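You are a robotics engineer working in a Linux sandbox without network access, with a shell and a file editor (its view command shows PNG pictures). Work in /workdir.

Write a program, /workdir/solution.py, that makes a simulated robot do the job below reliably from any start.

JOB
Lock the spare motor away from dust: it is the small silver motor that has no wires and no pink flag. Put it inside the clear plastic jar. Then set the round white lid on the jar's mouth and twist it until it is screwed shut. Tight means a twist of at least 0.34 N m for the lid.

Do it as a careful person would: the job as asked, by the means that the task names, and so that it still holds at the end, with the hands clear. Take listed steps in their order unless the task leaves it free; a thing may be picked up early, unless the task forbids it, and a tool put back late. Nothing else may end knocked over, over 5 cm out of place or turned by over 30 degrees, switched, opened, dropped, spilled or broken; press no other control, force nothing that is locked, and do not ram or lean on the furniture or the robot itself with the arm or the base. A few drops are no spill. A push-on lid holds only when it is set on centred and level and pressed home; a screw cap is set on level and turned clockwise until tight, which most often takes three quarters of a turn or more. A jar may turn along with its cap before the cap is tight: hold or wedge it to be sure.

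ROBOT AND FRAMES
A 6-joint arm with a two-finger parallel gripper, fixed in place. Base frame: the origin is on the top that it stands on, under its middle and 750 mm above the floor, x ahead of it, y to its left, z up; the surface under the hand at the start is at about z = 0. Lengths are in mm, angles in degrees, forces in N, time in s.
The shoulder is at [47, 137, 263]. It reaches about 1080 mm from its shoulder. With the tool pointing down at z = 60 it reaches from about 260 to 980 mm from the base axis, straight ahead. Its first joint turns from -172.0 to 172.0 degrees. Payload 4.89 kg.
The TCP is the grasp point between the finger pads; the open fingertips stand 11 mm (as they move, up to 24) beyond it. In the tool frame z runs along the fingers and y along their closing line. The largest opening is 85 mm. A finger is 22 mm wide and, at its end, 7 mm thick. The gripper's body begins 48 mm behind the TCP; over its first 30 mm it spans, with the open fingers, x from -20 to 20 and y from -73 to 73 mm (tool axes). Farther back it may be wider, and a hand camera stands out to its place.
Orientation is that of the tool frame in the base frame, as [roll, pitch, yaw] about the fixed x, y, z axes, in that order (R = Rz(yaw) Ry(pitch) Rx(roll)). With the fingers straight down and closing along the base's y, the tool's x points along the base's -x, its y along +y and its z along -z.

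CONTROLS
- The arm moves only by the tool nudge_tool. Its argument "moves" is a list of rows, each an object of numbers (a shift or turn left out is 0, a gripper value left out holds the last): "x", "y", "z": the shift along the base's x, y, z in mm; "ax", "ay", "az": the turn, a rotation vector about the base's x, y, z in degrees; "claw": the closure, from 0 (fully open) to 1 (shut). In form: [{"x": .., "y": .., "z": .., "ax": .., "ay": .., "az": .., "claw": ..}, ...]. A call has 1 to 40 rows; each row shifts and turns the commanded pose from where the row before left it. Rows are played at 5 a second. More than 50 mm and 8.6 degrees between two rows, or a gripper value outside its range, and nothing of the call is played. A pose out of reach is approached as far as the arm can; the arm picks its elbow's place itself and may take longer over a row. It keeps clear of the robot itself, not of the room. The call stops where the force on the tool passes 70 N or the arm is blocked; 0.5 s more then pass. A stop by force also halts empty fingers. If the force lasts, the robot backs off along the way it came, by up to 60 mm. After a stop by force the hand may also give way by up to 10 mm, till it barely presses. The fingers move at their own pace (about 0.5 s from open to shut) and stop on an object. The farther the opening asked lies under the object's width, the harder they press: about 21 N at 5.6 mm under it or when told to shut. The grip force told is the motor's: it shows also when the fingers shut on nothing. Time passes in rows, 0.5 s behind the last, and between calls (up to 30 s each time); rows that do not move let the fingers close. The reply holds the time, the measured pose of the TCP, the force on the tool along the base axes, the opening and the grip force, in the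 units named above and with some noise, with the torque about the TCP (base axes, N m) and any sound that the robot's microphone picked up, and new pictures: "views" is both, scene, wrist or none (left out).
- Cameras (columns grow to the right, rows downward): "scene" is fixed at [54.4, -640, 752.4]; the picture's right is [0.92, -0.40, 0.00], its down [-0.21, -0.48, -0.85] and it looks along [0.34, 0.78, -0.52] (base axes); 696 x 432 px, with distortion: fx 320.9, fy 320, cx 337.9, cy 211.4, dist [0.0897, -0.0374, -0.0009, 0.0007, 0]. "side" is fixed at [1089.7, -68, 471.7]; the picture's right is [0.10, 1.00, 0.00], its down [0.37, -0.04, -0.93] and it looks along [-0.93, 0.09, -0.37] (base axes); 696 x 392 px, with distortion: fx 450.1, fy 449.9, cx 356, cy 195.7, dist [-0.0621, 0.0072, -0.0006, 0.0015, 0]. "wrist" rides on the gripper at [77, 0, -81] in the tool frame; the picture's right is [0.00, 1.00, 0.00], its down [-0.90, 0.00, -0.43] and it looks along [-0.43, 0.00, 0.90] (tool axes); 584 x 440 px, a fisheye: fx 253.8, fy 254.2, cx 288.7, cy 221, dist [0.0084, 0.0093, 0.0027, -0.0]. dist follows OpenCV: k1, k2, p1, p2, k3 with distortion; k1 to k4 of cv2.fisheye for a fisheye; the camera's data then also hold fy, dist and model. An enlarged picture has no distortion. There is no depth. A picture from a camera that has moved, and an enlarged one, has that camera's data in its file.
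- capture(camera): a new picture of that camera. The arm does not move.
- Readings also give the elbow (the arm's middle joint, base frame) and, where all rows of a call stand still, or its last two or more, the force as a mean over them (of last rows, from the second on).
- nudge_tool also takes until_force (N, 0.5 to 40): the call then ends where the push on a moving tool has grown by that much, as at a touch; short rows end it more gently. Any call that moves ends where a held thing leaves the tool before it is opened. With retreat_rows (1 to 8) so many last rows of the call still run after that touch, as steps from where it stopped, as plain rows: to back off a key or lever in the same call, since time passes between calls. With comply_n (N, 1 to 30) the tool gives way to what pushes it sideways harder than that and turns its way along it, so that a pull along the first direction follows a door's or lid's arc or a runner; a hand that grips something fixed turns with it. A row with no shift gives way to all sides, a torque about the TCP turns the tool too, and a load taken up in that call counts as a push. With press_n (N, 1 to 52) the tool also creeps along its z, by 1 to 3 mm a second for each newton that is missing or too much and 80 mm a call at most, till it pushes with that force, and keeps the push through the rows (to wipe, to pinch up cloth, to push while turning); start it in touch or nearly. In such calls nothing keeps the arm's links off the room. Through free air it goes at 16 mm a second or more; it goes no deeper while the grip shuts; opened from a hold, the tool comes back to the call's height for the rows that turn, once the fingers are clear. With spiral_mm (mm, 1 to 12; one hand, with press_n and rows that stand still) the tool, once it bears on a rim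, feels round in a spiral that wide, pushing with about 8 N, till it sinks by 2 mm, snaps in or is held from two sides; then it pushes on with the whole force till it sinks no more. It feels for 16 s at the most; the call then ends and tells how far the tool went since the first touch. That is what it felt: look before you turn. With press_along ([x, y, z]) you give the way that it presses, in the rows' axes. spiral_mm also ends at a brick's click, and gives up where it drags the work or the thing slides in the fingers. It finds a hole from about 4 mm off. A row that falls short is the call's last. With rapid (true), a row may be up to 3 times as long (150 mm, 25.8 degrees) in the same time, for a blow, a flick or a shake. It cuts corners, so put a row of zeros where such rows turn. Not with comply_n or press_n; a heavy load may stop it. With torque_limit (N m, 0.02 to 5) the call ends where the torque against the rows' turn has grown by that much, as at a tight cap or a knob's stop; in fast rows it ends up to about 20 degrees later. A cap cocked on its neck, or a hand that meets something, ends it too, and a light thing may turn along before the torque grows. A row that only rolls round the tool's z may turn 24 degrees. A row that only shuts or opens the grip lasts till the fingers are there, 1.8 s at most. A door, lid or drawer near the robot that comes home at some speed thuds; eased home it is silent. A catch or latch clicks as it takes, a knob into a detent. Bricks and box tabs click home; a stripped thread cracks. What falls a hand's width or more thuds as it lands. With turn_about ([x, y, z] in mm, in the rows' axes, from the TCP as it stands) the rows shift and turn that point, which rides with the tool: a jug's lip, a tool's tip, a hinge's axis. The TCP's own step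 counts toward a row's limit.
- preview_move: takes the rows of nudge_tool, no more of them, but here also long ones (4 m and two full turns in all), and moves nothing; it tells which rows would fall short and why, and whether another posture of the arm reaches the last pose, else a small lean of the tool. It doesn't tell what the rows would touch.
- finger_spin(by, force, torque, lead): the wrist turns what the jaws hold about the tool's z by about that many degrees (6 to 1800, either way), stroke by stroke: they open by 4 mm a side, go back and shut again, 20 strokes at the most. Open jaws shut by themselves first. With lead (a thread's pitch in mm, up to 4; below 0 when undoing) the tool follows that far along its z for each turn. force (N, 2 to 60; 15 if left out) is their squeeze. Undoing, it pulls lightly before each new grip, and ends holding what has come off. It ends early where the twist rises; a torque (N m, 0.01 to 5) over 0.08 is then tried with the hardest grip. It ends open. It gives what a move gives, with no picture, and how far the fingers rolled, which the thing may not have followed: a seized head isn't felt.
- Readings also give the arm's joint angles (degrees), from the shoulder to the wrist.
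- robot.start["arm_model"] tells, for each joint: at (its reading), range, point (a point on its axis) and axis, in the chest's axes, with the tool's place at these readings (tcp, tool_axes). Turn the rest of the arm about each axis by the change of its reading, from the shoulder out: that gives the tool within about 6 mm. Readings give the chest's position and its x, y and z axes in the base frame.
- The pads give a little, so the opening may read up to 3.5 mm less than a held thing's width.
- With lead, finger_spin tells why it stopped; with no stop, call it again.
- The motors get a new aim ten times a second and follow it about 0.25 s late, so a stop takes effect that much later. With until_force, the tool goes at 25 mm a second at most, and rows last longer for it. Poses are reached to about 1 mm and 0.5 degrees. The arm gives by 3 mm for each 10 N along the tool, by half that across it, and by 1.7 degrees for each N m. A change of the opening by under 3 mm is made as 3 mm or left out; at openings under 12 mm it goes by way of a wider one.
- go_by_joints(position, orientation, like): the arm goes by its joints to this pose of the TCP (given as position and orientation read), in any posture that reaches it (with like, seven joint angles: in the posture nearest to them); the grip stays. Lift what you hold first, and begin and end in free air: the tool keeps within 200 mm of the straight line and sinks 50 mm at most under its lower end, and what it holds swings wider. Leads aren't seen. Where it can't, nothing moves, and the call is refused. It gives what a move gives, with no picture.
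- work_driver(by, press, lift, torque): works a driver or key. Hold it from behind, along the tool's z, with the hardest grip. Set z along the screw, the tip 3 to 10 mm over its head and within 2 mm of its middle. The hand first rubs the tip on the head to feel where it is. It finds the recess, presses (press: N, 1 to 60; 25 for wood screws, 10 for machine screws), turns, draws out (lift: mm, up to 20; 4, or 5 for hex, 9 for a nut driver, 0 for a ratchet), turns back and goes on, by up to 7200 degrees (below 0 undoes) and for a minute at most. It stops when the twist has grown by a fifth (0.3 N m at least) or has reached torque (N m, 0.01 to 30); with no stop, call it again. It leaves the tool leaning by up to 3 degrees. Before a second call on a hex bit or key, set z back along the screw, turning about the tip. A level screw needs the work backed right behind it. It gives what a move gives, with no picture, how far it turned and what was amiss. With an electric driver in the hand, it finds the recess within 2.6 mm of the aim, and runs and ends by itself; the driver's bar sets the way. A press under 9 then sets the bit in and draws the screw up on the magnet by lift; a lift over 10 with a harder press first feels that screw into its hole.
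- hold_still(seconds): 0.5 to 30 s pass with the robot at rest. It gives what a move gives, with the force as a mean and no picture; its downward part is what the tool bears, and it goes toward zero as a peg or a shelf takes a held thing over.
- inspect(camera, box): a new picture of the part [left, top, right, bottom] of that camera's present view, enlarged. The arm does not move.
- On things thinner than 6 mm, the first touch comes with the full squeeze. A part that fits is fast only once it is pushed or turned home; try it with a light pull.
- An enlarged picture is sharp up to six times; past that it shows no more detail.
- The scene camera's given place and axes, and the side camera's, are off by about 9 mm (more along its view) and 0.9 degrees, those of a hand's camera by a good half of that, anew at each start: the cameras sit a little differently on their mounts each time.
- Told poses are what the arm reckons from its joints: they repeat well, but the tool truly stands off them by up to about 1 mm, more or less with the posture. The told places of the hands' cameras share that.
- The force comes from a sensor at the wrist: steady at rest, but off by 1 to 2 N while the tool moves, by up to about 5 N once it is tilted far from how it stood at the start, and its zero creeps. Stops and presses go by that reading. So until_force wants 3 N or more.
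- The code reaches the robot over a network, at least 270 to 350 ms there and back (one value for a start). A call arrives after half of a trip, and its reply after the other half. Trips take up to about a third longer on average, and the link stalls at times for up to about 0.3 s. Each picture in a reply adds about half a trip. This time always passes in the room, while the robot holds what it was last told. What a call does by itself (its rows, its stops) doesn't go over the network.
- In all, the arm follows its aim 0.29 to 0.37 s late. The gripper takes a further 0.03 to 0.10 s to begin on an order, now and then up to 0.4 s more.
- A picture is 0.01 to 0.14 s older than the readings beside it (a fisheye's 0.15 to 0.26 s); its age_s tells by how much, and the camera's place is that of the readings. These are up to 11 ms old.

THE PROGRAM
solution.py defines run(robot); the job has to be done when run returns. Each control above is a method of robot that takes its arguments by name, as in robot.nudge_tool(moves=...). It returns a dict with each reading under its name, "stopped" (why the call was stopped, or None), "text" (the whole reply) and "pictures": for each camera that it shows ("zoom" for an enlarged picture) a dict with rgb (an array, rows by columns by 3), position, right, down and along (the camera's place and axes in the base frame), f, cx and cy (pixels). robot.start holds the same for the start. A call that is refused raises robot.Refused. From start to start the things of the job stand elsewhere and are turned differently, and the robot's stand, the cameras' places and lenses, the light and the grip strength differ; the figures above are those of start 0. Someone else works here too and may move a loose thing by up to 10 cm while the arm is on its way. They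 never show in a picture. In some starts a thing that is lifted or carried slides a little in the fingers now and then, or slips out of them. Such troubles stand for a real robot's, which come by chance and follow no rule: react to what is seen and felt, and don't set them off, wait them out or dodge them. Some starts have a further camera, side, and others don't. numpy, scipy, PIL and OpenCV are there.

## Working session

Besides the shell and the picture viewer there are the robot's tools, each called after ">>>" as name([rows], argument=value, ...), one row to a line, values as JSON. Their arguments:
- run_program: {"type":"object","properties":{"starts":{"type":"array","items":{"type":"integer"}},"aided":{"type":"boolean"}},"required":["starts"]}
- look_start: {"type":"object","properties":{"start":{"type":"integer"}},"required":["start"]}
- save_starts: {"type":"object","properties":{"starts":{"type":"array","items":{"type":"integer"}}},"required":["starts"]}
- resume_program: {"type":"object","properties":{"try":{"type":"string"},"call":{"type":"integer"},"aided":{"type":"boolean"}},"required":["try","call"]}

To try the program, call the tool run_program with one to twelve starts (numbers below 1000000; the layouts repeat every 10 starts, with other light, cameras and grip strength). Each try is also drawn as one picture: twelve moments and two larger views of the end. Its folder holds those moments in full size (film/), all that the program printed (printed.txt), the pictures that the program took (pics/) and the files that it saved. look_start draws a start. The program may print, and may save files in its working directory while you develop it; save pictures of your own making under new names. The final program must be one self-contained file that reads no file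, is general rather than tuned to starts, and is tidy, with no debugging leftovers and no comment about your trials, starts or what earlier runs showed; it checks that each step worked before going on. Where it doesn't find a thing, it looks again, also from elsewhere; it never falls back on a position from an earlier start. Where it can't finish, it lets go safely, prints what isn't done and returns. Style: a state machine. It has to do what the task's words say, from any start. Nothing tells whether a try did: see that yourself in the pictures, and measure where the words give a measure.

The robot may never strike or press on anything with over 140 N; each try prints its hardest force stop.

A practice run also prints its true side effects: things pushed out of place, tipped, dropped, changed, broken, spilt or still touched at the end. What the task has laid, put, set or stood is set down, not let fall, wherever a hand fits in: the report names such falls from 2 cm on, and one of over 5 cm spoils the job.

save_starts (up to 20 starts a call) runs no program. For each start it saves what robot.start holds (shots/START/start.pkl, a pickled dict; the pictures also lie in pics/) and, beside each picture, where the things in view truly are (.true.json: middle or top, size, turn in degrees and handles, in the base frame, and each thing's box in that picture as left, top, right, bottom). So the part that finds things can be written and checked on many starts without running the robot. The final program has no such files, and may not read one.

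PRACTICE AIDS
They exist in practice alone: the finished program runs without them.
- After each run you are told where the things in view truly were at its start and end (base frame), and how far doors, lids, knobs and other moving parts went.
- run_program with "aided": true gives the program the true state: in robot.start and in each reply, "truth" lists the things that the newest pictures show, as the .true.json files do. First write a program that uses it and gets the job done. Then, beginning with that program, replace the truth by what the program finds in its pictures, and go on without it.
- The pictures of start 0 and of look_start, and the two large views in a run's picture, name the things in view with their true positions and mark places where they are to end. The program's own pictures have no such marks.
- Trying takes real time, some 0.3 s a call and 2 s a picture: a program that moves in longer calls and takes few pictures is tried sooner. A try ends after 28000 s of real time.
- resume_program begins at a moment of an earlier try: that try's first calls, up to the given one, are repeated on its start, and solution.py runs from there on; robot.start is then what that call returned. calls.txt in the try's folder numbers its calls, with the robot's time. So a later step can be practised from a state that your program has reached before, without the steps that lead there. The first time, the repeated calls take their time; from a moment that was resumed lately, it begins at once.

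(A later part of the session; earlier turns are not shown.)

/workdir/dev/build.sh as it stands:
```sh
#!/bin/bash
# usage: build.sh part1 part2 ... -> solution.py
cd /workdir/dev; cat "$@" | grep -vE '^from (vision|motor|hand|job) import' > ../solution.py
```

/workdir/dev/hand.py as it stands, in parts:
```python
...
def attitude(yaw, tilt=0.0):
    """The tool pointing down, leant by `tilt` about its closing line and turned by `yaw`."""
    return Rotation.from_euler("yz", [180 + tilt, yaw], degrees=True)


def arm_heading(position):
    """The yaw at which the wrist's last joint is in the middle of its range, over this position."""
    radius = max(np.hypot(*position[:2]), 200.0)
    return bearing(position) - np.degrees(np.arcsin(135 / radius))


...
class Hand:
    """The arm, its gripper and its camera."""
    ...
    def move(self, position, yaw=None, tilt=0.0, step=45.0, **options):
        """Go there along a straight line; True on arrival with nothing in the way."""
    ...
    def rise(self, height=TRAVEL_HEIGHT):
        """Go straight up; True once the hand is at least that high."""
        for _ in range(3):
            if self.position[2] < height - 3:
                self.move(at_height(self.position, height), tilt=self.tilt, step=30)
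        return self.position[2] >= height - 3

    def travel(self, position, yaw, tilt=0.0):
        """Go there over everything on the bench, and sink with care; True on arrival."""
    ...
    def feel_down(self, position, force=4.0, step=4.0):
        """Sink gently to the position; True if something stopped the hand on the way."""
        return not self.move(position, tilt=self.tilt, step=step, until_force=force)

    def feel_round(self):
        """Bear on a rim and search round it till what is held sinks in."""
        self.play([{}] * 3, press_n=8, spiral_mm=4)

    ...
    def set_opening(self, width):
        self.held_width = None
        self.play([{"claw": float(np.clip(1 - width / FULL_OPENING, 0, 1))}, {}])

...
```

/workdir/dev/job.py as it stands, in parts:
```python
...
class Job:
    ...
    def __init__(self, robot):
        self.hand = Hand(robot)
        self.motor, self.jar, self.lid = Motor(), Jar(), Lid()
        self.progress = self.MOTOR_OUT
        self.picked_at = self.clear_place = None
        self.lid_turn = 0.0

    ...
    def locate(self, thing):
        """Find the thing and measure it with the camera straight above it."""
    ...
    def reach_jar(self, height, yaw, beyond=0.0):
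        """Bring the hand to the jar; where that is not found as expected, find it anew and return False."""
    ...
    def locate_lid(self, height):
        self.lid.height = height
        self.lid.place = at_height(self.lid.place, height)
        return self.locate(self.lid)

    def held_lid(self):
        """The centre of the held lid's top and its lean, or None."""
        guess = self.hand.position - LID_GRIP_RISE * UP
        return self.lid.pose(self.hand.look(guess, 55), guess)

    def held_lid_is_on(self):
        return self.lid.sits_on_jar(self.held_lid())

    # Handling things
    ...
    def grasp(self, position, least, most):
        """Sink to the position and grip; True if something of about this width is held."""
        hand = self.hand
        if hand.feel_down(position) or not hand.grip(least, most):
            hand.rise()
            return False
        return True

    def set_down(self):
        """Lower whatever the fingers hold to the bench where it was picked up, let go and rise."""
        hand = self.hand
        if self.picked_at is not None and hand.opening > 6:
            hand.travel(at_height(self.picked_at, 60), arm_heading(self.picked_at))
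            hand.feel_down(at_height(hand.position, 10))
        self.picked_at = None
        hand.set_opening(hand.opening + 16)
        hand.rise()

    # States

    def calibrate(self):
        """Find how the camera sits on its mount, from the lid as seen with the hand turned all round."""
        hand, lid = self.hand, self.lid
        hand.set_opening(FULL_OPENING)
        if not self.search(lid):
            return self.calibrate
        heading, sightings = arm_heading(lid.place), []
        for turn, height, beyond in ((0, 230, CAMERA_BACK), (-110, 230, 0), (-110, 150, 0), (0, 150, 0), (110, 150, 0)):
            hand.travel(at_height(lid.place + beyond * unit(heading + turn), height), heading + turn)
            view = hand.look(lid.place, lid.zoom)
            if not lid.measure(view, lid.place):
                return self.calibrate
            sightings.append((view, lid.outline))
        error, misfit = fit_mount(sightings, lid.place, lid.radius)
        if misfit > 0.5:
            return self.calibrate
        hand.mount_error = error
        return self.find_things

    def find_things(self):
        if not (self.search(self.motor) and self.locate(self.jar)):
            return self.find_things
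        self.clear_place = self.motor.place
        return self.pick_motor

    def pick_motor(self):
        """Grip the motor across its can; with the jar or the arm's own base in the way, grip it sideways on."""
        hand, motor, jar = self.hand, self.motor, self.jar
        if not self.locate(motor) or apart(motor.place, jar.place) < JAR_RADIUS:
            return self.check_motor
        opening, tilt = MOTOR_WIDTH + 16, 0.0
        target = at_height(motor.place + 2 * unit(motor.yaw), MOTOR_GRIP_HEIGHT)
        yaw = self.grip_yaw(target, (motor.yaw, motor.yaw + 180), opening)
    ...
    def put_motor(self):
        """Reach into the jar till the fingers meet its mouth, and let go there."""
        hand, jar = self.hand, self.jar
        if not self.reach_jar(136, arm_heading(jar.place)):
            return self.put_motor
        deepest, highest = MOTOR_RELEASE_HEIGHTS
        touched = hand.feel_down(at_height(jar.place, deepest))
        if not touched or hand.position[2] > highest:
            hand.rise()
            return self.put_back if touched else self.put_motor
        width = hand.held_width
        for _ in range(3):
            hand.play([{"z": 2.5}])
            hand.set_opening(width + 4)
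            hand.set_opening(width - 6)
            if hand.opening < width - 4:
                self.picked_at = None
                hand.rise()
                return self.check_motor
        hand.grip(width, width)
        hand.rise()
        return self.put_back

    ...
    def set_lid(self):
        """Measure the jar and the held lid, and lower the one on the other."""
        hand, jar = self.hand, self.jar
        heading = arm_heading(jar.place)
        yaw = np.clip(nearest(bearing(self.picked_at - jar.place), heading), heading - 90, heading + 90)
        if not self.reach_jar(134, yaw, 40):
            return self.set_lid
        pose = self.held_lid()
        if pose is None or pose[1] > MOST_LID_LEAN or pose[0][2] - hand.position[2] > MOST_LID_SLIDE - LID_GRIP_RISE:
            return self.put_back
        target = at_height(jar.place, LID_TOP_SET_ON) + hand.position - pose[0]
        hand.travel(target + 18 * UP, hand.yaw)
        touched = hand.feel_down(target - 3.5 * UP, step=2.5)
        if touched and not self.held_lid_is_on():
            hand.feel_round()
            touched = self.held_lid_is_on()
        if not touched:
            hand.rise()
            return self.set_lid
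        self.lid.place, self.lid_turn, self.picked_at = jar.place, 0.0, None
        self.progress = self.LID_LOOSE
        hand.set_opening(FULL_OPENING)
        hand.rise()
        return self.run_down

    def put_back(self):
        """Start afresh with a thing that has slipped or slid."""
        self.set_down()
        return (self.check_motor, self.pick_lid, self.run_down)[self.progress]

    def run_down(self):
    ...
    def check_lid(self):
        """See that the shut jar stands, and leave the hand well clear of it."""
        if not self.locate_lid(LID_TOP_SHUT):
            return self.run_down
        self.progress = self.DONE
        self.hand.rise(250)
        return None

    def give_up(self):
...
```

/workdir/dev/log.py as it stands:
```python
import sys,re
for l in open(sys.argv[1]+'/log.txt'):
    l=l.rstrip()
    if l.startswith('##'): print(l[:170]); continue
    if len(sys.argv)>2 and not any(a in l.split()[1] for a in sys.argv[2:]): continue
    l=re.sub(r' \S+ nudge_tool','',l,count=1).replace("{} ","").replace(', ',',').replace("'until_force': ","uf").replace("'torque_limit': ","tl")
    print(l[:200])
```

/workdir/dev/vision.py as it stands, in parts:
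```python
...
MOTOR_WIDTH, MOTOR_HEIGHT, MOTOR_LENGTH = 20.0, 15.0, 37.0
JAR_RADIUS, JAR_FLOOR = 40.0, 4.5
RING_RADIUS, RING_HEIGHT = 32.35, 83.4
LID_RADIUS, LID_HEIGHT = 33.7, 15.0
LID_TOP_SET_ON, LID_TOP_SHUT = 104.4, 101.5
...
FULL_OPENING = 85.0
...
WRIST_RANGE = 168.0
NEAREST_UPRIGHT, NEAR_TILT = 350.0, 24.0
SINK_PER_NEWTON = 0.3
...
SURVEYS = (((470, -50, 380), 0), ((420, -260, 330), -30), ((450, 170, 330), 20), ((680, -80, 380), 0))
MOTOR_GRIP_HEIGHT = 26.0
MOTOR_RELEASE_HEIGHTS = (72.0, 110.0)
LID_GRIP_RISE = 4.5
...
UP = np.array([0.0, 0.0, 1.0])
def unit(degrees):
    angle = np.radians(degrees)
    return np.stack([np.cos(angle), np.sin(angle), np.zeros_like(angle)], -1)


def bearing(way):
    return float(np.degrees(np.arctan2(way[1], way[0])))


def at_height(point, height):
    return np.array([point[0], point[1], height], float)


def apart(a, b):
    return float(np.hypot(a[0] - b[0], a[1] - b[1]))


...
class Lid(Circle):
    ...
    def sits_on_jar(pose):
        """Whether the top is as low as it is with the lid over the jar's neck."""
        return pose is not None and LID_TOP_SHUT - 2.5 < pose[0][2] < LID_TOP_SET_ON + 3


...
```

>>> run_program(starts=[103,105], aided=true)

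```text
start 103: the program ran to its end; ended at 215 s after 114 calls; force stops 0; side effects: none; picture: runs/041_start103/film.png
truly, at the start (base frame, mm): spare motor middle [488.0, 1.0, 8.0], turned -21.0 degrees; parts jar middle [321.0, -109.0, 49.0], turned 9.0 degrees; wall lamp switch middle [470.0, 416.0, 559.0], turned to 12.0 degrees (shut -12.0, open 12.0); tape roll middle [480.0, 182.0, 5.0], turned 0.0 degrees; wire spool middle [515.0, 375.0, 14.0], turned -40.0 degrees; card box lid middle [320.0, 300.0, 20.0], turned to -0.0 degrees (shut 0.0, open 125.0); wire spool middle [450.0, 400.0, 14.0], turned -120.0 degrees; bottle cap middle [341.0, 171.0, 10.0], turned 90.0 degrees; micro switch middle [349.0, 310.0, 5.0], turned -2.0 degrees; bottle cap middle [341.0, 130.0, 10.0], turned 30.0 degrees; card box middle [320.0, 300.0, 7.0], turned -6.0 degrees; micro switch middle [321.0, 314.0, 5.0], turned -31.0 degrees; parts tray middle [315.0, 150.0, 11.0], turned -4.0 degrees; green and black wire middle [637.0, 130.0, 3.0]; blue and red wire middle [638.0, 129.0, 3.0]; bottle cap middle [287.0, 171.0, 10.0], turned 60.0 degrees
truly, at the end (base frame, mm): spare motor middle [320.0, -107.0, 12.0], turned -153.0 degrees; parts jar middle [322.0, -109.0, 49.0], turned -13.0 degrees; lid middle [322.0, -109.0, 94.0], turned 87.0 degrees; left pad outer key middle [554.0, -16.0, 25.0], slid to -0.0 (shut 0.0, open 2.0); left pad reverse key middle [569.0, -29.0, 25.0], slid to -0.0 (shut 0.0, open 2.0); left pad forward key middle [567.0, -2.0, 25.0], slid to -0.0 (shut 0.0, open 2.0); left pad inner key middle [582.0, -15.0, 25.0], slid to -0.0 (shut 0.0, open 2.0); remote control lid middle [600.0, -20.0, 20.0], turned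 to -0.0 degrees (shut 0.0, open 125.0); lithium cell middle [603.0, -40.0, 9.0], turned 6.0 degrees; remote control middle [601.0, -18.0, 10.0], turned 6.0 degrees; right pad inner key middle [622.0, -9.0, 25.0], slid to -0.0 (shut 0.0, open 2.0); right pad reverse key middle [635.0, -22.0, 25.0], slid to -0.0 (shut 0.0, open 2.0); right pad forward key middle [633.0, 6.0, 25.0], slid to -0.0 (shut 0.0, open 2.0); bottle cap middle [341.0, 130.0, 10.0], turned 30.0 degrees; right pad outer key middle [647.0, -7.0, 25.0], slid to -0.0 (shut 0.0, open 2.0); bottle cap middle [287.0, 130.0, 10.0], turned 0.0 degrees
truly, parts that move: wall lamp switch turns from -12 (shut) to 12 (open) degrees: 12 at the start, 12 to 12 on the way, 12 at the end; card box lid turns from 0 (shut) to 125 (open) degrees: -0 at the start, -0 to -0 on the way, -0 at the end; left pad outer key slides from 0 (shut) to 2 (open) mm: -0 at the start, -0 to -0 on the way, -0 at the end; left pad reverse key slides from 0 (shut) to 2 (open) mm: -0 at the start, -0 to -0 on the way, -0 at the end; left pad forward key slides from 0 (shut) to 2 (open) mm: -0 at the start, -0 to -0 on the way, -0 at the end; left pad inner key slides from 0 (shut) to 2 (open) mm: -0 at the start, -0 to -0 on the way, -0 at the end; remote control lid turns from 0 (shut) to 125 (open) degrees: -0 at the start, -0 to -0 on the way, -0 at the end; right pad inner key slides from 0 (shut) to 2 (open) mm: -0 at the start, -0 to -0 on the way, -0 at the end
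done

start 105: the program ran to its end; ended at 287 s after 156 calls; force stops 0; side effects: none; picture: runs/041_start105/film.png
truly, at the start (base frame, mm): spare motor middle [486.0, 54.0, 8.0], turned -19.0 degrees; parts jar middle [369.0, -205.0, 49.0], turned -147.0 degrees; left pad reverse key middle [569.0, -29.0, 25.0], slid to -0.0 (shut 0.0, open 2.0); left pad outer key middle [554.0, -16.0, 25.0], slid to -0.0 (shut 0.0, open 2.0); left pad inner key middle [582.0, -15.0, 25.0], slid to -0.0 (shut 0.0, open 2.0); lid middle [650.0, -210.0, 8.0], turned 0.0 degrees; left pad forward key middle [567.0, -2.0, 25.0], slid to -0.0 (shut 0.0, open 2.0); remote control lid middle [600.0, -20.0, 20.0], turned to -0.0 degrees (shut 0.0, open 125.0); lithium cell middle [603.0, -40.0, 9.0], turned 6.0 degrees; right pad inner key middle [622.0, -9.0, 25.0], slid to -0.0 (shut 0.0, open 2.0); right pad reverse key middle [635.0, -22.0, 25.0], slid to -0.0 (shut 0.0, open 2.0); remote control middle [601.0, -18.0, 10.0], turned 6.0 degrees
truly, at the end (base frame, mm): spare motor middle [277.0, -203.0, 12.0], turned -170.0 degrees; parts jar middle [276.0, -203.0, 49.0], turned -171.0 degrees; lid middle [276.0, -203.0, 94.0], turned 99.0 degrees; left pad outer key middle [554.0, -16.0, 25.0], slid to -0.0 (shut 0.0, open 2.0); left pad reverse key middle [569.0, -29.0, 25.0], slid to -0.0 (shut 0.0, open 2.0); left pad forward key middle [567.0, -2.0, 25.0], slid to -0.0 (shut 0.0, open 2.0); left pad inner key middle [582.0, -15.0, 25.0], slid to -0.0 (shut 0.0, open 2.0); lithium cell middle [603.0, -40.0, 9.0], turned 6.0 degrees; remote control lid middle [600.0, -20.0, 20.0], turned to -0.0 degrees (shut 0.0, open 125.0)
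truly, parts that move: left pad reverse key slides from 0 (shut) to 2 (open) mm: -0 at the start, -0 to -0 on the way, -0 at the end; left pad outer key slides from 0 (shut) to 2 (open) mm: -0 at the start, -0 to -0 on the way, -0 at the end; left pad inner key slides from 0 (shut) to 2 (open) mm: -0 at the start, -0 to -0 on the way, -0 at the end; left pad forward key slides from 0 (shut) to 2 (open) mm: -0 at the start, -0 to -0 on the way, -0 at the end; remote control lid turns from 0 (shut) to 125 (open) degrees: -0 at the start, -0 to -0 on the way, -0 at the end; right pad inner key slides from 0 (shut) to 2 (open) mm: -0 at the start, -0 to -0 on the way, -0 at the end; right pad reverse key slides from 0 (shut) to 2 (open) mm: -0 at the start, -0 to -0 on the way, -0 at the end; right pad forward key slides from 0 (shut) to 2 (open) mm: -0 at the start, -0 to -0 on the way, -0 at the end
done
```

```bash
cd /workdir; cut -c1-100 runs/040_start105/calls.txt | sed -n 84,108p | tr '\n' ';'; echo; ls runs/040_start105/pics | head -100 | tr '\n' ' '; echo; cat dev/from_lid.py dev/mont.py; python3 dev/log.py runs/041_start105 set_lid
```

```text
84 146.1 s nudge_tool;85 147.9 s nudge_tool;86 150.1 s nudge_tool;87 152.6 s nudge_tool;88 154.4 s nudge_tool;89 155.6 s nudge_tool;90 156.0 s inspect;91 156.5 s inspect;92 158.3 s nudge_tool;93 159.7 s nudge_tool;94 160.9 s nudge_tool;95 163.8 s nudge_tool;96 165.4 s nudge_tool;97 166.8 s nudge_tool;98 168.6 s nudge_tool;99 169.9 s nudge_tool;100 170.2 s inspect;101 170.8 s capture;102 171.3 s inspect;103 171.8 s inspect;104 172.4 s inspect;105 172.9 s inspect;106 174.5 s nudge_tool;107 176.9 s nudge_tool;108 178.4 s nudge_tool;
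000_scene.json 000_scene.png 000_side.json 000_side.png 000_wrist.json 000_wrist.png 004_wrist.json 004_wrist.png 006_zoom.json 006_zoom.png 010_zoom.json 010_zoom.png 014_zoom.json 014_zoom.png 017_zoom.json 017_zoom.png 021_zoom.json 021_zoom.png 025_zoom.json 025_zoom.png 029_wrist.json 029_wrist.png 030_zoom.json 030_zoom.png 034_wrist.json 034_wrist.png 035_zoom.json 035_zoom.png 039_zoom.json 039_zoom.png 042_zoom.json 042_zoom.png 059_zoom.json 059_zoom.png 060_zoom.json 060_zoom.png 064_wrist.json 064_wrist.png 065_zoom.json 065_zoom.png 069_zoom.json 069_zoom.png 084_zoom.json 084_zoom.png 094_zoom.json 094_zoom.png 095_zoom.json 095_zoom.png 100_zoom.json 100_zoom.png 101_zoom.json 101_zoom.png 106_zoom.json 106_zoom.png 114_zoom.json 114_zoom.png 115_zoom.json 115_zoom.png 126_zoom.json 126_zoom.png 127_wrist.json 127_wrist.png 128_zoom.json 128_zoom.png 129_zoom.json 129_zoom.png 130_zoom.json 130_zoom.png 131_zoom.json 131_zoom.png 136_zoom.json 136_zoom.png 137_wrist.json 137_wrist.png 138_zoom.json 138_zoom.png 139_zoom.json 139_zoom.png 140_zoom.json 140_zoom.png 141_zoom.json 141_zoom.png 144_wrist.json 144_wrist.png 145_zoom.json 145_zoom.png 147_zoom.json 147_zoom.png 148_zoom.json 148_zoom.png 149_zoom.json 149_zoom.png 152_wrist.json 152_wrist.png 153_zoom.json 153_zoom.png 154_zoom.json 154_zoom.png 155_zoom.json 155_zoom.png 


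def find_things(self):
    self.locate(self.jar)
    self.progress = 1
    return self.pick_lid


Job.find_things = find_things
_run = run


def run(robot):
    robot.start["pictures"] = robot.capture(camera="wrist")["pictures"]
    _run(robot)
import sys, cv2, numpy as np, pickle
def load(f):
    if f.endswith('.pkl'): return cv2.cvtColor(pickle.load(open(f,'rb'))['pic']['rgb'], cv2.COLOR_RGB2BGR)
    return cv2.imread(f)
def mont(ims, cols, size):
    out=[]
    for i in ims:
        s=size/max(i.shape[:2]); i=cv2.resize(i,None,fx=s,fy=s,interpolation=cv2.INTER_AREA if s<1 else cv2.INTER_CUBIC)
        out.append(i)
    h=max(i.shape[0] for i in out); w=max(i.shape[1] for i in out)
    out=[cv2.copyMakeBorder(i,0,h-i.shape[0],0,w-i.shape[1],0) for i in out]
    while len(out)%cols: out.append(np.zeros_like(out[0]))
    return np.vstack([np.hstack(out[i:i+cols]) for i in range(0,len(out),cols)])
if __name__=='__main__':
    cv2.imwrite(sys.argv[1], mont([load(f) for f in sys.argv[4:]], int(sys.argv[2]), int(sys.argv[3])))
## state: calibrate
## state: find things
## state: pick motor
## state: put motor
## state: put back
## state: check motor
## state: pick motor
## state: put back
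## state: check motor
## state: pick motor
## state: put motor
## state: check motor
## state: pick lid
## state: set lid
112 9 t 195.4 p [315.6,-200.7,149.9] o [179.9,0.0,178.5] F [-0.2,0.2,-0.5] Tz 0.01 w 66.7 33.4 j6 -61.0
113 4 {uf8} t 197.2 p [316.1,-202.2,133.8] o [179.9,0.1,178.4] F [-0.5,0.1,-0.1] Tz 0.02 w 66.7 33.2 j6 -61.0
114 1 t 198.5 p [316.1,-202.3,133.8] o [180.0,0.1,178.4] F [-0.7,0.3,0.0] Tz 0.01 w 66.7 33.4 j6 -61.0
115 set_lid TRUTH {'lid': ([316.0,-202.0,127.0],24.0,0)}
117 2 t 201.1 p [277.3,-200.5,134.0] o [-179.9,0.0,178.5] F [-0.2,0.3,0.0] Tz 0.01 w 66.7 33.1 j6 -68.1
118 3 {uf8} t 202.7 p [276.6,-200.9,122.3] o [-179.9,0.1,178.5] F [0.0,0.2,-0.3] Tz 0.02 w 66.7 32.9 j6 -68.3
119 1 t 204.0 p [276.5,-200.8,122.3] o [-179.9,0.1,178.5] F [0.0,0.3,-0.2] Tz 0.02 w 66.7 32.7 j6 -68.3
120 9 {uf4.0} t 206.7 p [276.6,-200.8,104.5] o [-179.9,0.1,178.5] F [-0.6,0.2,1.9] Tz 0.02 w 66.7 33.1 j6 -68.3 stopped in row 9: the force on the tool changed by as much as was asked; the commanded p
121 set_lid TRUTH {'parts jar': ([276.0,-201.0,49.0],-150.0,0),'lid': ([277.0,-201.0,97.0],24.0,0),'spare motor': ([276.0,-200.0,12.0],-149.0,0)}
122 2 t 209.0 p [276.5,-200.6,104.4] o [-179.9,0.1,178.5] F [-0.1,0.2,0.2] Tz 0.01 w 85.2 0.1 j6 -68.3
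123 3 t 210.7 p [276.6,-200.9,149.9] o [179.8,0.0,178.5] F [-0.1,0.2,-0.7] Tz 0.0 w 85.2 0.0 j6 -68.4
## state: run down
## state: tighten
## state: check lid
## done
## FINAL [276.0, -203.0, 49.0] -171.0 [276.0, -203.0, 94.0] 99.0 0 [277.0, -203.0, 12.0]
```

```bash
cd /workdir; cat > solution.py <<'E'
def run(robot):
    s=robot.start
    print({k:v for k,v in s.items() if k in ('position','orientation','contact_force','opening','stopped','grip_force')})
    r=robot.capture(camera='wrist')
    for t in r['truth']:
        if t['name'] in ('lid','parts jar','spare motor'): print(t['name'],t['centre'],t['yaw'],t.get('tilt'))
    for i in range(3):
        r=robot.nudge_tool(moves=[{'z':-0.7},{},{}])
        print(r['position'],r['contact_force'])
    for i in range(5):
        r=robot.nudge_tool(moves=[{'z':3},{},{}],views='wrist')
        print(r['position'],r['contact_force'],[(t['name'],t['centre']) for t in r['truth'] if t['name'] in ('lid','parts jar')])
E
python3 dev/mont.py /tmp/m.png 3 420 runs/040_start105/pics/{114_zoom,115_zoom,127_wrist}.png
```

```text
(no output)
```

>>> resume_program(try="040_start105", call=95, aided=true)

```text
start 105: the program ran to its end; ended at 178 s after 9 calls; force stops 0; side effects: scrap jar/cap is still touched; picture: runs/042_start105/film.png
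truly, at the start (base frame, mm): spare motor middle [486.0, 54.0, 8.0], turned -19.0 degrees; parts jar middle [369.0, -205.0, 49.0], turned -147.0 degrees; left pad reverse key middle [569.0, -29.0, 25.0], slid to -0.0 (shut 0.0, open 2.0); left pad outer key middle [554.0, -16.0, 25.0], slid to -0.0 (shut 0.0, open 2.0); left pad inner key middle [582.0, -15.0, 25.0], slid to -0.0 (shut 0.0, open 2.0); lid middle [650.0, -210.0, 8.0], turned 0.0 degrees; left pad forward key middle [567.0, -2.0, 25.0], slid to -0.0 (shut 0.0, open 2.0); remote control lid middle [600.0, -20.0, 20.0], turned to -0.0 degrees (shut 0.0, open 125.0); lithium cell middle [603.0, -40.0, 9.0], turned 6.0 degrees; right pad inner key middle [622.0, -9.0, 25.0], slid to -0.0 (shut 0.0, open 2.0); right pad reverse key middle [635.0, -22.0, 25.0], slid to -0.0 (shut 0.0, open 2.0); remote control middle [601.0, -18.0, 10.0], turned 6.0 degrees
truly, at the end (base frame, mm): spare motor middle [375.0, -199.0, 24.0], turned -137.0 degrees; parts jar middle [370.0, -205.0, 62.0], turned -148.0 degrees; lid middle [369.0, -205.0, 110.0], turned 25.0 degrees; left pad outer key middle [554.0, -16.0, 25.0], slid to -0.0 (shut 0.0, open 2.0); left pad reverse key middle [569.0, -29.0, 25.0], slid to -0.0 (shut 0.0, open 2.0); left pad forward key middle [567.0, -2.0, 25.0], slid to -0.0 (shut 0.0, open 2.0); left pad inner key middle [582.0, -15.0, 25.0], slid to -0.0 (shut 0.0, open 2.0); lithium cell middle [603.0, -40.0, 9.0], turned 6.0 degrees; remote control lid middle [600.0, -20.0, 20.0], turned to -0.0 degrees (shut 0.0, open 125.0); remote control middle [601.0, -18.0, 10.0], turned 6.0 degrees; right pad inner key middle [622.0, -9.0, 25.0], slid to -0.0 (shut 0.0, open 2.0); right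 pad reverse key middle [635.0, -22.0, 25.0], slid to -0.0 (shut 0.0, open 2.0); right pad forward key middle [633.0, 6.0, 25.0], slid to -0.0 (shut 0.0, open 2.0); bottle cap middle [341.0, 130.0, 10.0], turned 30.0 degrees; right pad outer key middle [647.0, -7.0, 25.0], slid to -0.0 (shut 0.0, open 2.0); bottle cap middle [287.0, 130.0, 10.0], turned 0.0 degrees
truly, parts that move: left pad reverse key slides from 0 (shut) to 2 (open) mm: -0 at the start, -0 to -0 on the way, -0 at the end; left pad outer key slides from 0 (shut) to 2 (open) mm: -0 at the start, -0 to -0 on the way, -0 at the end; left pad inner key slides from 0 (shut) to 2 (open) mm: -0 at the start, -0 to -0 on the way, -0 at the end; left pad forward key slides from 0 (shut) to 2 (open) mm: -0 at the start, -0 to -0 on the way, -0 at the end; remote control lid turns from 0 (shut) to 125 (open) degrees: -0 at the start, -0 to -0 on the way, -0 at the end; right pad inner key slides from 0 (shut) to 2 (open) mm: -0 at the start, -0 to -0 on the way, -0 at the end; right pad reverse key slides from 0 (shut) to 2 (open) mm: -0 at the start, -0 to -0 on the way, -0 at the end; right pad forward key slides from 0 (shut) to 2 (open) mm: -0 at the start, -0 to -0 on the way, -0 at the end
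{'stopped': None, 'position': [368.3, -205.8, 105.4], 'orientation': [-179.9, 0.1, 179.2], 'contact_force': [-0.4, 1.0, 1.3], 'opening': 66.3, 'grip_force': 33.6}
spare motor [375.0, -199.0, 12.0] -137.0 1
parts jar [370.0, -206.0, 50.0] -148.0 1
lid [369.0, -206.0, 98.0] 25.0 1
[368.3, -205.9, 105.4] [-0.2, 0.5, 2.8]
[368.5, -206.1, 105.3] [-0.4, 1.0, 5.6]
[368.5, -206.1, 105.3] [-0.4, 1.0, 5.8]
[368.0, -205.5, 105.4] [-0.7, 0.2, 0.5] [('parts jar', [370.0, -205.0, 50.0]), ('lid', [369.0, -205.0, 98.0])]
[368.5, -205.4, 108.3] [-0.7, -0.1, -1.0] [('parts jar', [370.0, -205.0, 52.0]), ('lid', [369.0, -205.0, 100.0])]
[368.3, -205.3, 111.5] [-0.5, 0.2, -1.1] [('parts jar', [370.0, -205.0, 56.0]), ('lid', [369.0, -205.0, 104.0])]
[368.2, -205.5, 114.3] [-0.4, 0.4, -1.4] [('parts jar', [370.0, -205.0, 58.0]), ('lid', [369.0, -205.0, 106.0])]
[368.1, -205.5, 117.6] [-0.2, 0.3, -1.4] [('parts jar', [370.0, -205.0, 62.0]), ('lid', [369.0, -205.0, 110.0])]
```

View /tmp/m.png

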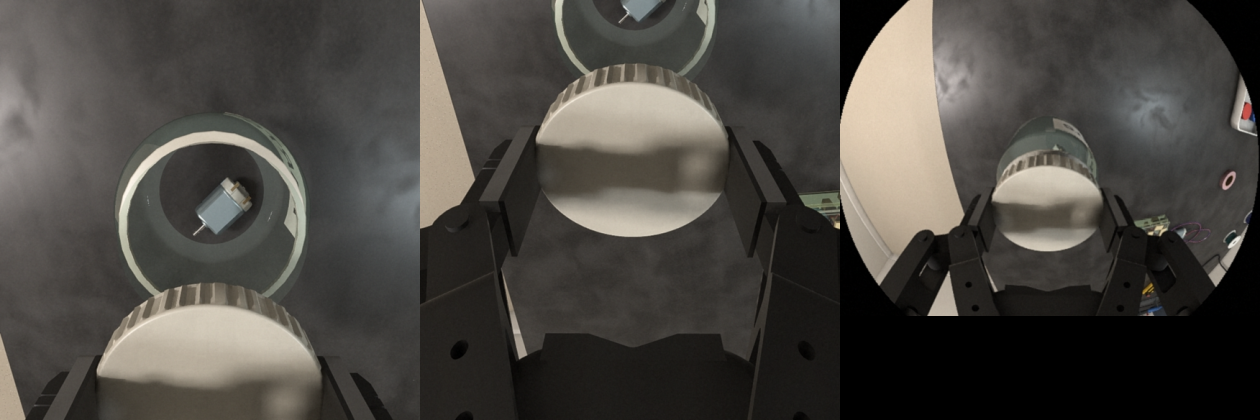

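```bash
cd /workdir; cat dev/reach.py; cat > solution.py <<'E'
def run(robot):
    s=robot.start
    print(s['text'])
    import numpy as np
    p=np.array(s['position'])
    t=np.array([270,-106,136.])
    print(robot.preview_move(moves=[dict(zip('xyz',map(float,t-p)))])['text'])
    t=np.array([270,-106,90.])
    print(robot.preview_move(moves=[dict(zip('xyz',map(float,t-p)))])['text'])
E
```

```text
def run(robot):
    robot.start["pictures"] = robot.capture(camera="wrist")["pictures"]; hand = Hand(robot)
    hand.travel(np.array([420., -100, 150]), -30)
    shown = [0]
    def ok(p, yaw, tilt=0.0):
        rows, before, pos = [], hand.rotation, hand.position
        n = int(abs(yaw - hand.yaw) / 60) + 1
        for k in range(1, n + 1):
            after = attitude(hand.yaw + (yaw - hand.yaw) * k / n, tilt * k / n)
            sh = (at_height(p, 150) - pos) / n
            rows.append(dict(zip(("x", "y", "z", "ax", "ay", "az"), map(float, [*sh, *(after * before.inv()).as_rotvec(degrees=True)]))))
            before = after
        rows.append({"z": float(p[2] - 150)})
        r = robot.preview_move(moves=rows)
        if shown[0] < 1:
            shown[0] += 1; print(r)
        return "would fall short" not in r or r["would fall short"] in (None, "none", "no row")
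    for az in (20, -5, -35, -60):
        for r in (240, 280, 320, 360):
            p = r * unit(az)
            h = arm_heading(p)
            s = ''
            for z in (20, 28, 78, 106):
                s += ' z%d ' % z + ''.join('.' if ok(at_height(p, z), h + t) else 'X' for t in (-160, -120, -80, -40, 0, 40, 80, 120, 160))
            s += ' tilt ' + ''.join('.' if ok(at_height(p, 101.5) - attitude(h + t, 76).apply(TIGHTEN_CONTACT), h + t, 76) else 'X' for t in (25, -25))
            print(az, r, s)
```

>>> resume_program(try="040_start103", call=54, aided=true)

```text
start 103: the program ran to its end; ended at 92 s after 2 calls; force stops 0; side effects: spare motor is still touched; picture: runs/043_start103/film.png
truly, at the start (base frame, mm): spare motor middle [488.0, 1.0, 8.0], turned -21.0 degrees; parts jar middle [321.0, -109.0, 49.0], turned 9.0 degrees; wall lamp switch middle [470.0, 416.0, 559.0], turned to 12.0 degrees (shut -12.0, open 12.0); tape roll middle [480.0, 182.0, 5.0], turned 0.0 degrees; wire spool middle [515.0, 375.0, 14.0], turned -40.0 degrees; card box lid middle [320.0, 300.0, 20.0], turned to -0.0 degrees (shut 0.0, open 125.0); wire spool middle [450.0, 400.0, 14.0], turned -120.0 degrees; bottle cap middle [341.0, 171.0, 10.0], turned 90.0 degrees; micro switch middle [349.0, 310.0, 5.0], turned -2.0 degrees; bottle cap middle [341.0, 130.0, 10.0], turned 30.0 degrees; card box middle [320.0, 300.0, 7.0], turned -6.0 degrees; micro switch middle [321.0, 314.0, 5.0], turned -31.0 degrees; parts tray middle [315.0, 150.0, 11.0], turned -4.0 degrees; green and black wire middle [637.0, 130.0, 3.0]; blue and red wire middle [638.0, 129.0, 3.0]; bottle cap middle [287.0, 171.0, 10.0], turned 60.0 degrees
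truly, at the end (base frame, mm): spare motor middle [267.0, -103.0, 126.0], turned -139.0 degrees; parts jar middle [270.0, -106.0, 49.0], turned 9.0 degrees; bottle cap middle [287.0, 130.0, 10.0], turned 0.0 degrees; bottle cap middle [341.0, 130.0, 10.0], turned 30.0 degrees; parts tray middle [315.0, 150.0, 11.0], turned -4.0 degrees; bottle cap middle [287.0, 171.0, 10.0], turned 60.0 degrees; bottle cap middle [341.0, 171.0, 10.0], turned 90.0 degrees; left pad outer key middle [554.0, -16.0, 25.0], slid to -0.0 (shut 0.0, open 2.0); left pad reverse key middle [569.0, -29.0, 25.0], slid to -0.0 (shut 0.0, open 2.0); left pad forward key middle [567.0, -2.0, 25.0], slid to -0.0 (shut 0.0, open 2.0); left pad inner key middle [582.0, -15.0, 25.0], slid to -0.0 (shut 0.0, open 2.0); remote control lid middle [600.0, -20.0, 20.0], turned to -0.0 degrees (shut 0.0, open 125.0); lithium cell middle [603.0, -40.0, 9.0], turned 6.0 degrees; remote control middle [601.0, -18.0, 10.0], turned 6.0 degrees; silicone mat middle [135.0, 215.0, 1.0], turned 3.0 degrees; tape roll middle [480.0, 182.0, 5.0], turned 0.0 degrees
truly, parts that move: wall lamp switch turns from -12 (shut) to 12 (open) degrees: 12 at the start, 12 to 12 on the way, 12 at the end; card box lid turns from 0 (shut) to 125 (open) degrees: -0 at the start, -0 to -0 on the way, -0 at the end; left pad outer key slides from 0 (shut) to 2 (open) mm: -0 at the start, -0 to -0 on the way, -0 at the end; left pad reverse key slides from 0 (shut) to 2 (open) mm: -0 at the start, -0 to -0 on the way, -0 at the end; left pad forward key slides from 0 (shut) to 2 (open) mm: -0 at the start, -0 to -0 on the way, -0 at the end; left pad inner key slides from 0 (shut) to 2 (open) mm: -0 at the start, -0 to -0 on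 the way, -0 at the end; remote control lid turns from 0 (shut) to 125 (open) degrees: -0 at the start, -0 to -0 on the way, -0 at the end; right pad inner key slides from 0 (shut) to 2 (open) mm: -0 at the start, -0 to -0 on the way, -0 at the end
time: 90.6
position: [269.3, -105.6, 143.8]
orientation: [-179.7, -0.1, 131.0]
contact_force: [0.5, 0.2, 0.7]
wrist_torque: [-0.02, 0.05, 0.01]
opening: 20.0
grip_force: 45.3
joint angles: [-61.3, -30.0, 0.0, 158.7, 128.7, 90.3, -12.3]
elbow: [-35.9, 189.9, 631.0]
out of reach, approached as far as the arm can: row 3 (row 3: the arm would meet the robot's body; short by 5.0 mm and 0.0 degrees)
joints allow a turn about the tool's z of: [180.0, -160.0]
chest position: [-0.0, 0.0, 262.9]
chest axes: [[1.0, 0.0, 0.0], [0.0, 1.0, 0.0], [0.0, 0.0, 1.0]]
would fall short: row 1 (row 1: the arm would meet the robot's body; short by 8.0 mm and 0.0 degrees; no clear posture reaches the last pose from here; it does with the tool turned by [-10.0, 11.0, 0.0] degrees about the base axes)
would fall short: row 1 (row 1: the arm would meet the robot's body; short by 54.0 mm and 0.0 degrees; another posture of the arm reaches the last pose)
```

```bash
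cd /workdir; python3 - <<'E'
p='dev/job.py'; s=open(p).read()
def rep(old,new):
    global s
    assert s.count(old)==1,(s.count(old),old)
    s=s.replace(old,new)
rep("self.picked_at = self.clear_place = None\n","self.picked_at = self.clear_place = self.jar_home = None\n")
rep('''    def held_lid(self):
''','''    def locate_jar(self):
        """Find the jar, by its lid once that is on."""
        if self.progress < self.LID_LOOSE:
            return self.locate(self.jar)
        found = self.locate_lid(LID_TOP_SET_ON)
        self.jar.place = at_height(self.lid.place, RING_HEIGHT) if found else self.jar.place
        return found

    def jar_is_too_near(self):
        return np.hypot(*self.jar.place[:2]) < NEAREST_JAR

    def held_lid(self):
''')
rep('''    def held_lid_is_on(self):
        return self.lid.sits_on_jar(self.held_lid())
''','''    def held_lid_is_on(self, seat):
        """Whether the held lid is over the jar's neck; if it is not seen, whether the hand is down at its seat."""
        pose = self.held_lid()
        return self.lid.sits_on_jar(pose) if pose else self.hand.position[2] < seat[2] + 3
''')
rep('''    # States
''','''    def slide_jar(self, to):
        """Take the jar by its top with the hand leaning, and slide it over the bench."""
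        hand, place = self.hand, self.jar.place
        yaw = bearing(place)
        target = at_height(place + 4 * unit(yaw), JAR_GRIP_HEIGHT)
        hand.set_opening(FULL_OPENING)
        if hand.travel(target + 30 * UP, yaw, NEAR_TILT) and self.grasp(target, NECK_WIDTH, 2 * LID_RADIUS):
            hand.move(target + at_height(to - place, 0), yaw, NEAR_TILT, step=5, until_force=10)
            self.jar.place = place + at_height(hand.position - target, 0)
            if self.progress >= self.LID_LOOSE:
                self.lid.place = self.jar.place
            hand.set_opening(FULL_OPENING)
        hand.rise()

    def resume(self):
        """The state that takes the job up where it stands."""
        if self.progress < self.DONE and self.jar_is_too_near():
            return self.draw_jar_out
        return (self.check_motor, self.pick_lid, self.run_down, self.check_lid)[self.progress]

    # States
''')
rep('''        self.clear_place = self.motor.place
        return self.pick_motor
''','''        self.clear_place = self.motor.place
        return self.draw_jar_out if self.jar_is_too_near() else self.pick_motor

    def draw_jar_out(self):
        """Slide the jar from the arm's base out to where the upright hand reaches it."""
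        if self.locate_jar() and self.jar_is_too_near():
            self.jar_home = self.jar.place if self.jar_home is None else self.jar_home
            self.slide_jar(NEAREST_UPRIGHT * unit(bearing(self.jar.place)))
        return self.resume()
''')
rep('''        hand, jar = self.hand, self.jar
        if not self.reach_jar(136''','''        hand, jar = self.hand, self.jar
        if self.jar_is_too_near():
            return self.put_back
        if not self.reach_jar(136''')
rep('''        hand, jar = self.hand, self.jar
        heading = arm_heading(jar.place)
''','''        hand, jar = self.hand, self.jar
        if self.jar_is_too_near():
            return self.put_back
        heading = arm_heading(jar.place)
''')
rep('''        touched = hand.feel_down(target - 3.5 * UP, step=2.5)
        if touched and not self.held_lid_is_on():
            hand.feel_round()
            touched = self.held_lid_is_on()
''','''        touched = hand.feel_down(target - 10 * UP, step=2.5)
        if touched and not self.held_lid_is_on(target):
            hand.feel_round()
            touched = self.held_lid_is_on(target)
''')
rep('''        """Start afresh with a thing that has slipped or slid."""
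        self.set_down()
        return (self.check_motor, self.pick_lid, self.run_down)[self.progress]
''','''        """Empty the hand and start afresh."""
        self.set_down()
        return self.resume()
''')
rep('''        hand.set_opening(FULL_OPENING)
        if not self.locate_lid(LID_TOP_SET_ON):
            self.progress = self.LID_OFF
            return self.pick_lid
        self.progress = self.LID_LOOSE
''','''        hand.set_opening(FULL_OPENING)
        self.progress = self.LID_LOOSE
        if not self.locate_jar():
            self.progress = self.LID_OFF
            return self.pick_lid
        if self.jar_is_too_near():
            return self.draw_jar_out
''')
rep('''        """See that the shut jar stands, and leave the hand well clear of it."""
        if not self.locate_lid(LID_TOP_SHUT):
            return self.run_down
        self.progress = self.DONE
        self.hand.rise(250)
        return None
''','''        """See that the shut jar stands in its place, and leave the hand well clear of it."""
        if not self.locate_jar():
            return self.run_down
        self.progress = self.DONE
        if self.jar_home is not None and apart(self.jar.place, self.jar_home) > 15:
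            return self.return_jar
        self.hand.rise(250)
        return None

    def return_jar(self):
        self.slide_jar(self.jar_home)
        return self.check_lid
''')
open(p,'w').write(s)
p='dev/vision.py'; s=open(p).read()
rep("JAR_RADIUS, JAR_FLOOR = 40.0, 4.5\n","JAR_RADIUS, JAR_FLOOR, NECK_WIDTH = 40.0, 4.5, 61.0\n")
rep("NEAREST_UPRIGHT, NEAR_TILT = 350.0, 24.0","NEAREST_UPRIGHT, NEAREST_JAR, NEAR_TILT = 350.0, 328.0, 24.0")
rep("MOTOR_GRIP_HEIGHT = 26.0\n","MOTOR_GRIP_HEIGHT, JAR_GRIP_HEIGHT = 26.0, 103.0\n")
open(p,'w').write(s)
E
cat > dev/reach2.py <<'E'

def run(robot):
    hand = Hand(robot)
    hand.travel(np.array([420., -100, 150]), -30)
    def ok(p, yaw, tilt=0.0):
        rows, before, pos = [], hand.rotation, hand.position
        n = int(abs(yaw - hand.yaw) / 60) + 1
        for k in range(1, n + 1):
            after = attitude(hand.yaw + (yaw - hand.yaw) * k / n, tilt * k / n)
            sh = (at_height(p, 150) - pos) / n
            rows.append(dict(zip(("x", "y", "z", "ax", "ay", "az"), map(float, [*sh, *(after * before.inv()).as_rotvec(degrees=True)]))))
            before = after
        rows.append({"z": float(p[2] - 150)})
        r = robot.preview_move(moves=rows)
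        return "would fall short" not in r or r["would fall short"] in (None, "none", "no row")
    for az in (-15, -45):
        for r in (230, 260, 290, 315, 322, 328, 334, 340):
            p = r * unit(az)
            h = arm_heading(p)
            print(az, r, 'upright z72,80,90,98', ''.join('.' if ok(at_height(p, z), h) else 'X' for z in (72, 80, 90, 98)),
                  'look', ok(at_height(p + 77 * unit(h), 150), h), 'lean', ok(at_height(p, 103), az, 24))
E
dev/build.sh vision.py hand.py reach2.py; grep -h "put_motor.*uf4\|put_motor.*until_force': 4" runs/036_*/log.txt | cut -c1-150 | head -12
```

```text
46 put_motor nudge_tool 16 {'until_force': 4.0} t 79.9 p [299.7, -160.2, 82.8] o [-179.9, -0.1, 128.7] F [0.1, 0.7, 0.5] Tz -0.01 w 20.0 34.0 j6 -10.1
46 put_motor nudge_tool 17 {'until_force': 4.0} t 78.0 p [462.2, -310.8, 82.6] o [180.0, 0.0, 132.4] F [-0.2, -0.4, 1.1] Tz 0.0 w 20.0 39.0 j6 -5.4 st
46 put_motor nudge_tool 16 {'until_force': 4.0} t 78.9 p [300.7, -260.9, 82.9] o [179.8, -0.1, 119.1] F [0.0, 1.2, 0.2] Tz -0.01 w 19.9 34.3 j6 -8.7 s
46 put_motor nudge_tool 16 {'until_force': 4.0} t 79.9 p [320.5, -111.4, 83.3] o [-179.9, 0.0, 138.0] F [0.2, 0.2, 1.3] Tz 0.0 w 20.1 37.7 j6 -9.2 sto
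63 put_motor nudge_tool 16 {'until_force': 4.0} t 108.9 p [288.3, -205.6, 83.0] o [-180.0, -0.1, 122.3] F [0.8, -0.4, 1.9] Tz 0.01 w 20.0 34.9 j6 -10.
62 put_motor nudge_tool 17 {'until_force': 4.0} t 107.8 p [369.2, -205.3, 82.3] o [180.0, 0.3, 132.4] F [-0.5, 0.5, 1.2] Tz 0.01 w 20.0 35.9 j6 -7.1 s
63 put_motor nudge_tool 17 {'until_force': 4.0} t 104.3 p [256.9, -213.5, 83.2] o [-180.0, 0.1, 116.6] F [-0.5, -0.3, 0.6] Tz 0.0 w 19.8 19.5 j6 -11.4
46 put_motor nudge_tool 17 {'until_force': 4.0} t 74.2 p [364.2, -216.7, 83.0] o [-179.7, 0.1, 130.4] F [0.8, 0.2, 0.4] Tz 0.02 w 20.0 43.8 j6 -6.8 st
46 put_motor nudge_tool 17 {'until_force': 4.0} t 76.5 p [423.9, -214.9, 83.0] o [180.0, 0.3, 136.8] F [0.3, 1.0, 1.3] Tz -0.01 w 19.9 42.6 j6 -5.9 st
62 put_motor nudge_tool 17 {'until_force': 4.0} t 106.3 p [275.0, -206.1, 82.9] o [-180.0, 0.0, 119.9] F [0.0, -0.2, 3.0] Tz 0.03 w 20.1 20.8 j6 -10.5
```

>>> run_program(starts=[3], aided=true)

```text
start 3: the program ran to its end; ended at 42 s after 98 calls; force stops 0; side effects: none; picture: runs/044_start3/film.png
truly, at the start (base frame, mm): spare motor middle [488.0, 1.0, 8.0], turned -21.0 degrees; parts jar middle [321.0, -109.0, 49.0], turned 9.0 degrees; lid middle [650.0, -210.0, 8.0], turned 0.0 degrees; left pad reverse key middle [569.0, -29.0, 25.0], slid to -0.0 (shut 0.0, open 2.0)
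truly, at the end (base frame, mm): spare motor middle [488.0, 1.0, 8.0], turned -21.0 degrees; parts jar middle [321.0, -109.0, 49.0], turned 9.0 degrees; left pad outer key middle [554.0, -16.0, 25.0], slid to -0.0 (shut 0.0, open 2.0); left pad reverse key middle [569.0, -29.0, 25.0], slid to -0.0 (shut 0.0, open 2.0); left pad forward key middle [567.0, -2.0, 25.0], slid to -0.0 (shut 0.0, open 2.0); left pad inner key middle [582.0, -15.0, 25.0], slid to -0.0 (shut 0.0, open 2.0); remote control lid middle [600.0, -20.0, 20.0], turned to -0.0 degrees (shut 0.0, open 125.0); lithium cell middle [603.0, -40.0, 9.0], turned 6.0 degrees; remote control middle [601.0, -18.0, 10.0], turned 6.0 degrees; right pad inner key middle [622.0, -9.0, 25.0], slid to -0.0 (shut 0.0, open 2.0); right pad reverse key middle [635.0, -22.0, 25.0], slid to -0.0 (shut 0.0, open 2.0); right pad forward key middle [633.0, 6.0, 25.0], slid to -0.0 (shut 0.0, open 2.0); right pad outer key middle [647.0, -7.0, 25.0], slid to -0.0 (shut 0.0, open 2.0); bottle cap middle [341.0, 130.0, 10.0], turned 30.0 degrees; far small motor flag middle [604.0, 70.0, 8.0], turned to 0.0 degrees (shut 0.0, open 360.0); far small motor middle [604.0, 75.0, 8.0], turned -176.0 degrees
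truly, parts that move: left pad reverse key slides from 0 (shut) to 2 (open) mm: -0 at the start, -0 to -0 on the way, -0 at the end; left pad outer key slides from 0 (shut) to 2 (open) mm: -0 at the start, -0 to -0 on the way, -0 at the end; left pad forward key slides from 0 (shut) to 2 (open) mm: -0 at the start, -0 to -0 on the way, -0 at the end; left pad inner key slides from 0 (shut) to 2 (open) mm: -0 at the start, -0 to -0 on the way, -0 at the end; remote control lid turns from 0 (shut) to 125 (open) degrees: -0 at the start, -0 to -0 on the way, -0 at the end; right pad inner key slides from 0 (shut) to 2 (open) mm: -0 at the start, -0 to -0 on the way, -0 at the end; right pad reverse key slides from 0 (shut) to 2 (open) mm: -0 at the start, -0 to -0 on the way, -0 at the end; right pad forward key slides from 0 (shut) to 2 (open) mm: -0 at the start, -0 to -0 on the way, -0 at the end
-15 230 upright z72,80,90,98 XXXX look True lean True
-15 260 upright z72,80,90,98 XXXX look True lean True
-15 290 upright z72,80,90,98 XXXX look True lean True
-15 315 upright z72,80,90,98 XXXX look True lean True
-15 322 upright z72,80,90,98 XXXX look True lean True
-15 328 upright z72,80,90,98 XX.. look True lean True
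-15 334 upright z72,80,90,98 .... look True lean True
-15 340 upright z72,80,90,98 .... look True lean True
-45 230 upright z72,80,90,98 XXXX look True lean False
-45 260 upright z72,80,90,98 XXXX look True lean False
-45 290 upright z72,80,90,98 XXXX look True lean True
-45 315 upright z72,80,90,98 .... look True lean True
-45 322 upright z72,80,90,98 .... look True lean True
-45 328 upright z72,80,90,98 .... look True lean True
-45 334 upright z72,80,90,98 .... look True lean True
-45 340 upright z72,80,90,98 .... look True lean True
```

```bash
cd /workdir; python3 - <<'E'
s=open('dev/reach2.py').read()
s=s[:s.index('    for az in (-15')]
s=s.replace('        return "would','        last[0] = r["text"]\n        return "would').replace('    def ok(','    last = [0]\n    def ok(')
s+='''    for az in (-10, -25, -35, -45, -55):
        for r in (235, 260, 285):
            p = r * unit(az)
            h = arm_heading(p)
            print(az, r, ' '.join(''.join('.' if ok(at_height(p, 103), y, t) else 'X' for t in (24, 32, 40)) for y in (az, h)))
    p = 260 * unit(-45); ok(at_height(p, 103), -45, 24); print(last[0])
    for az in (-5, -25, -35, -45, -55):
        print(az, [(r, ok(at_height(r * unit(az), 78), arm_heading(r * unit(az)))) for r in (305, 315, 325, 331, 337)])
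'''
open('dev/reach2.py','w').write(s)
E
dev/build.sh vision.py hand.py reach2.py
```

```text
(no output)
```

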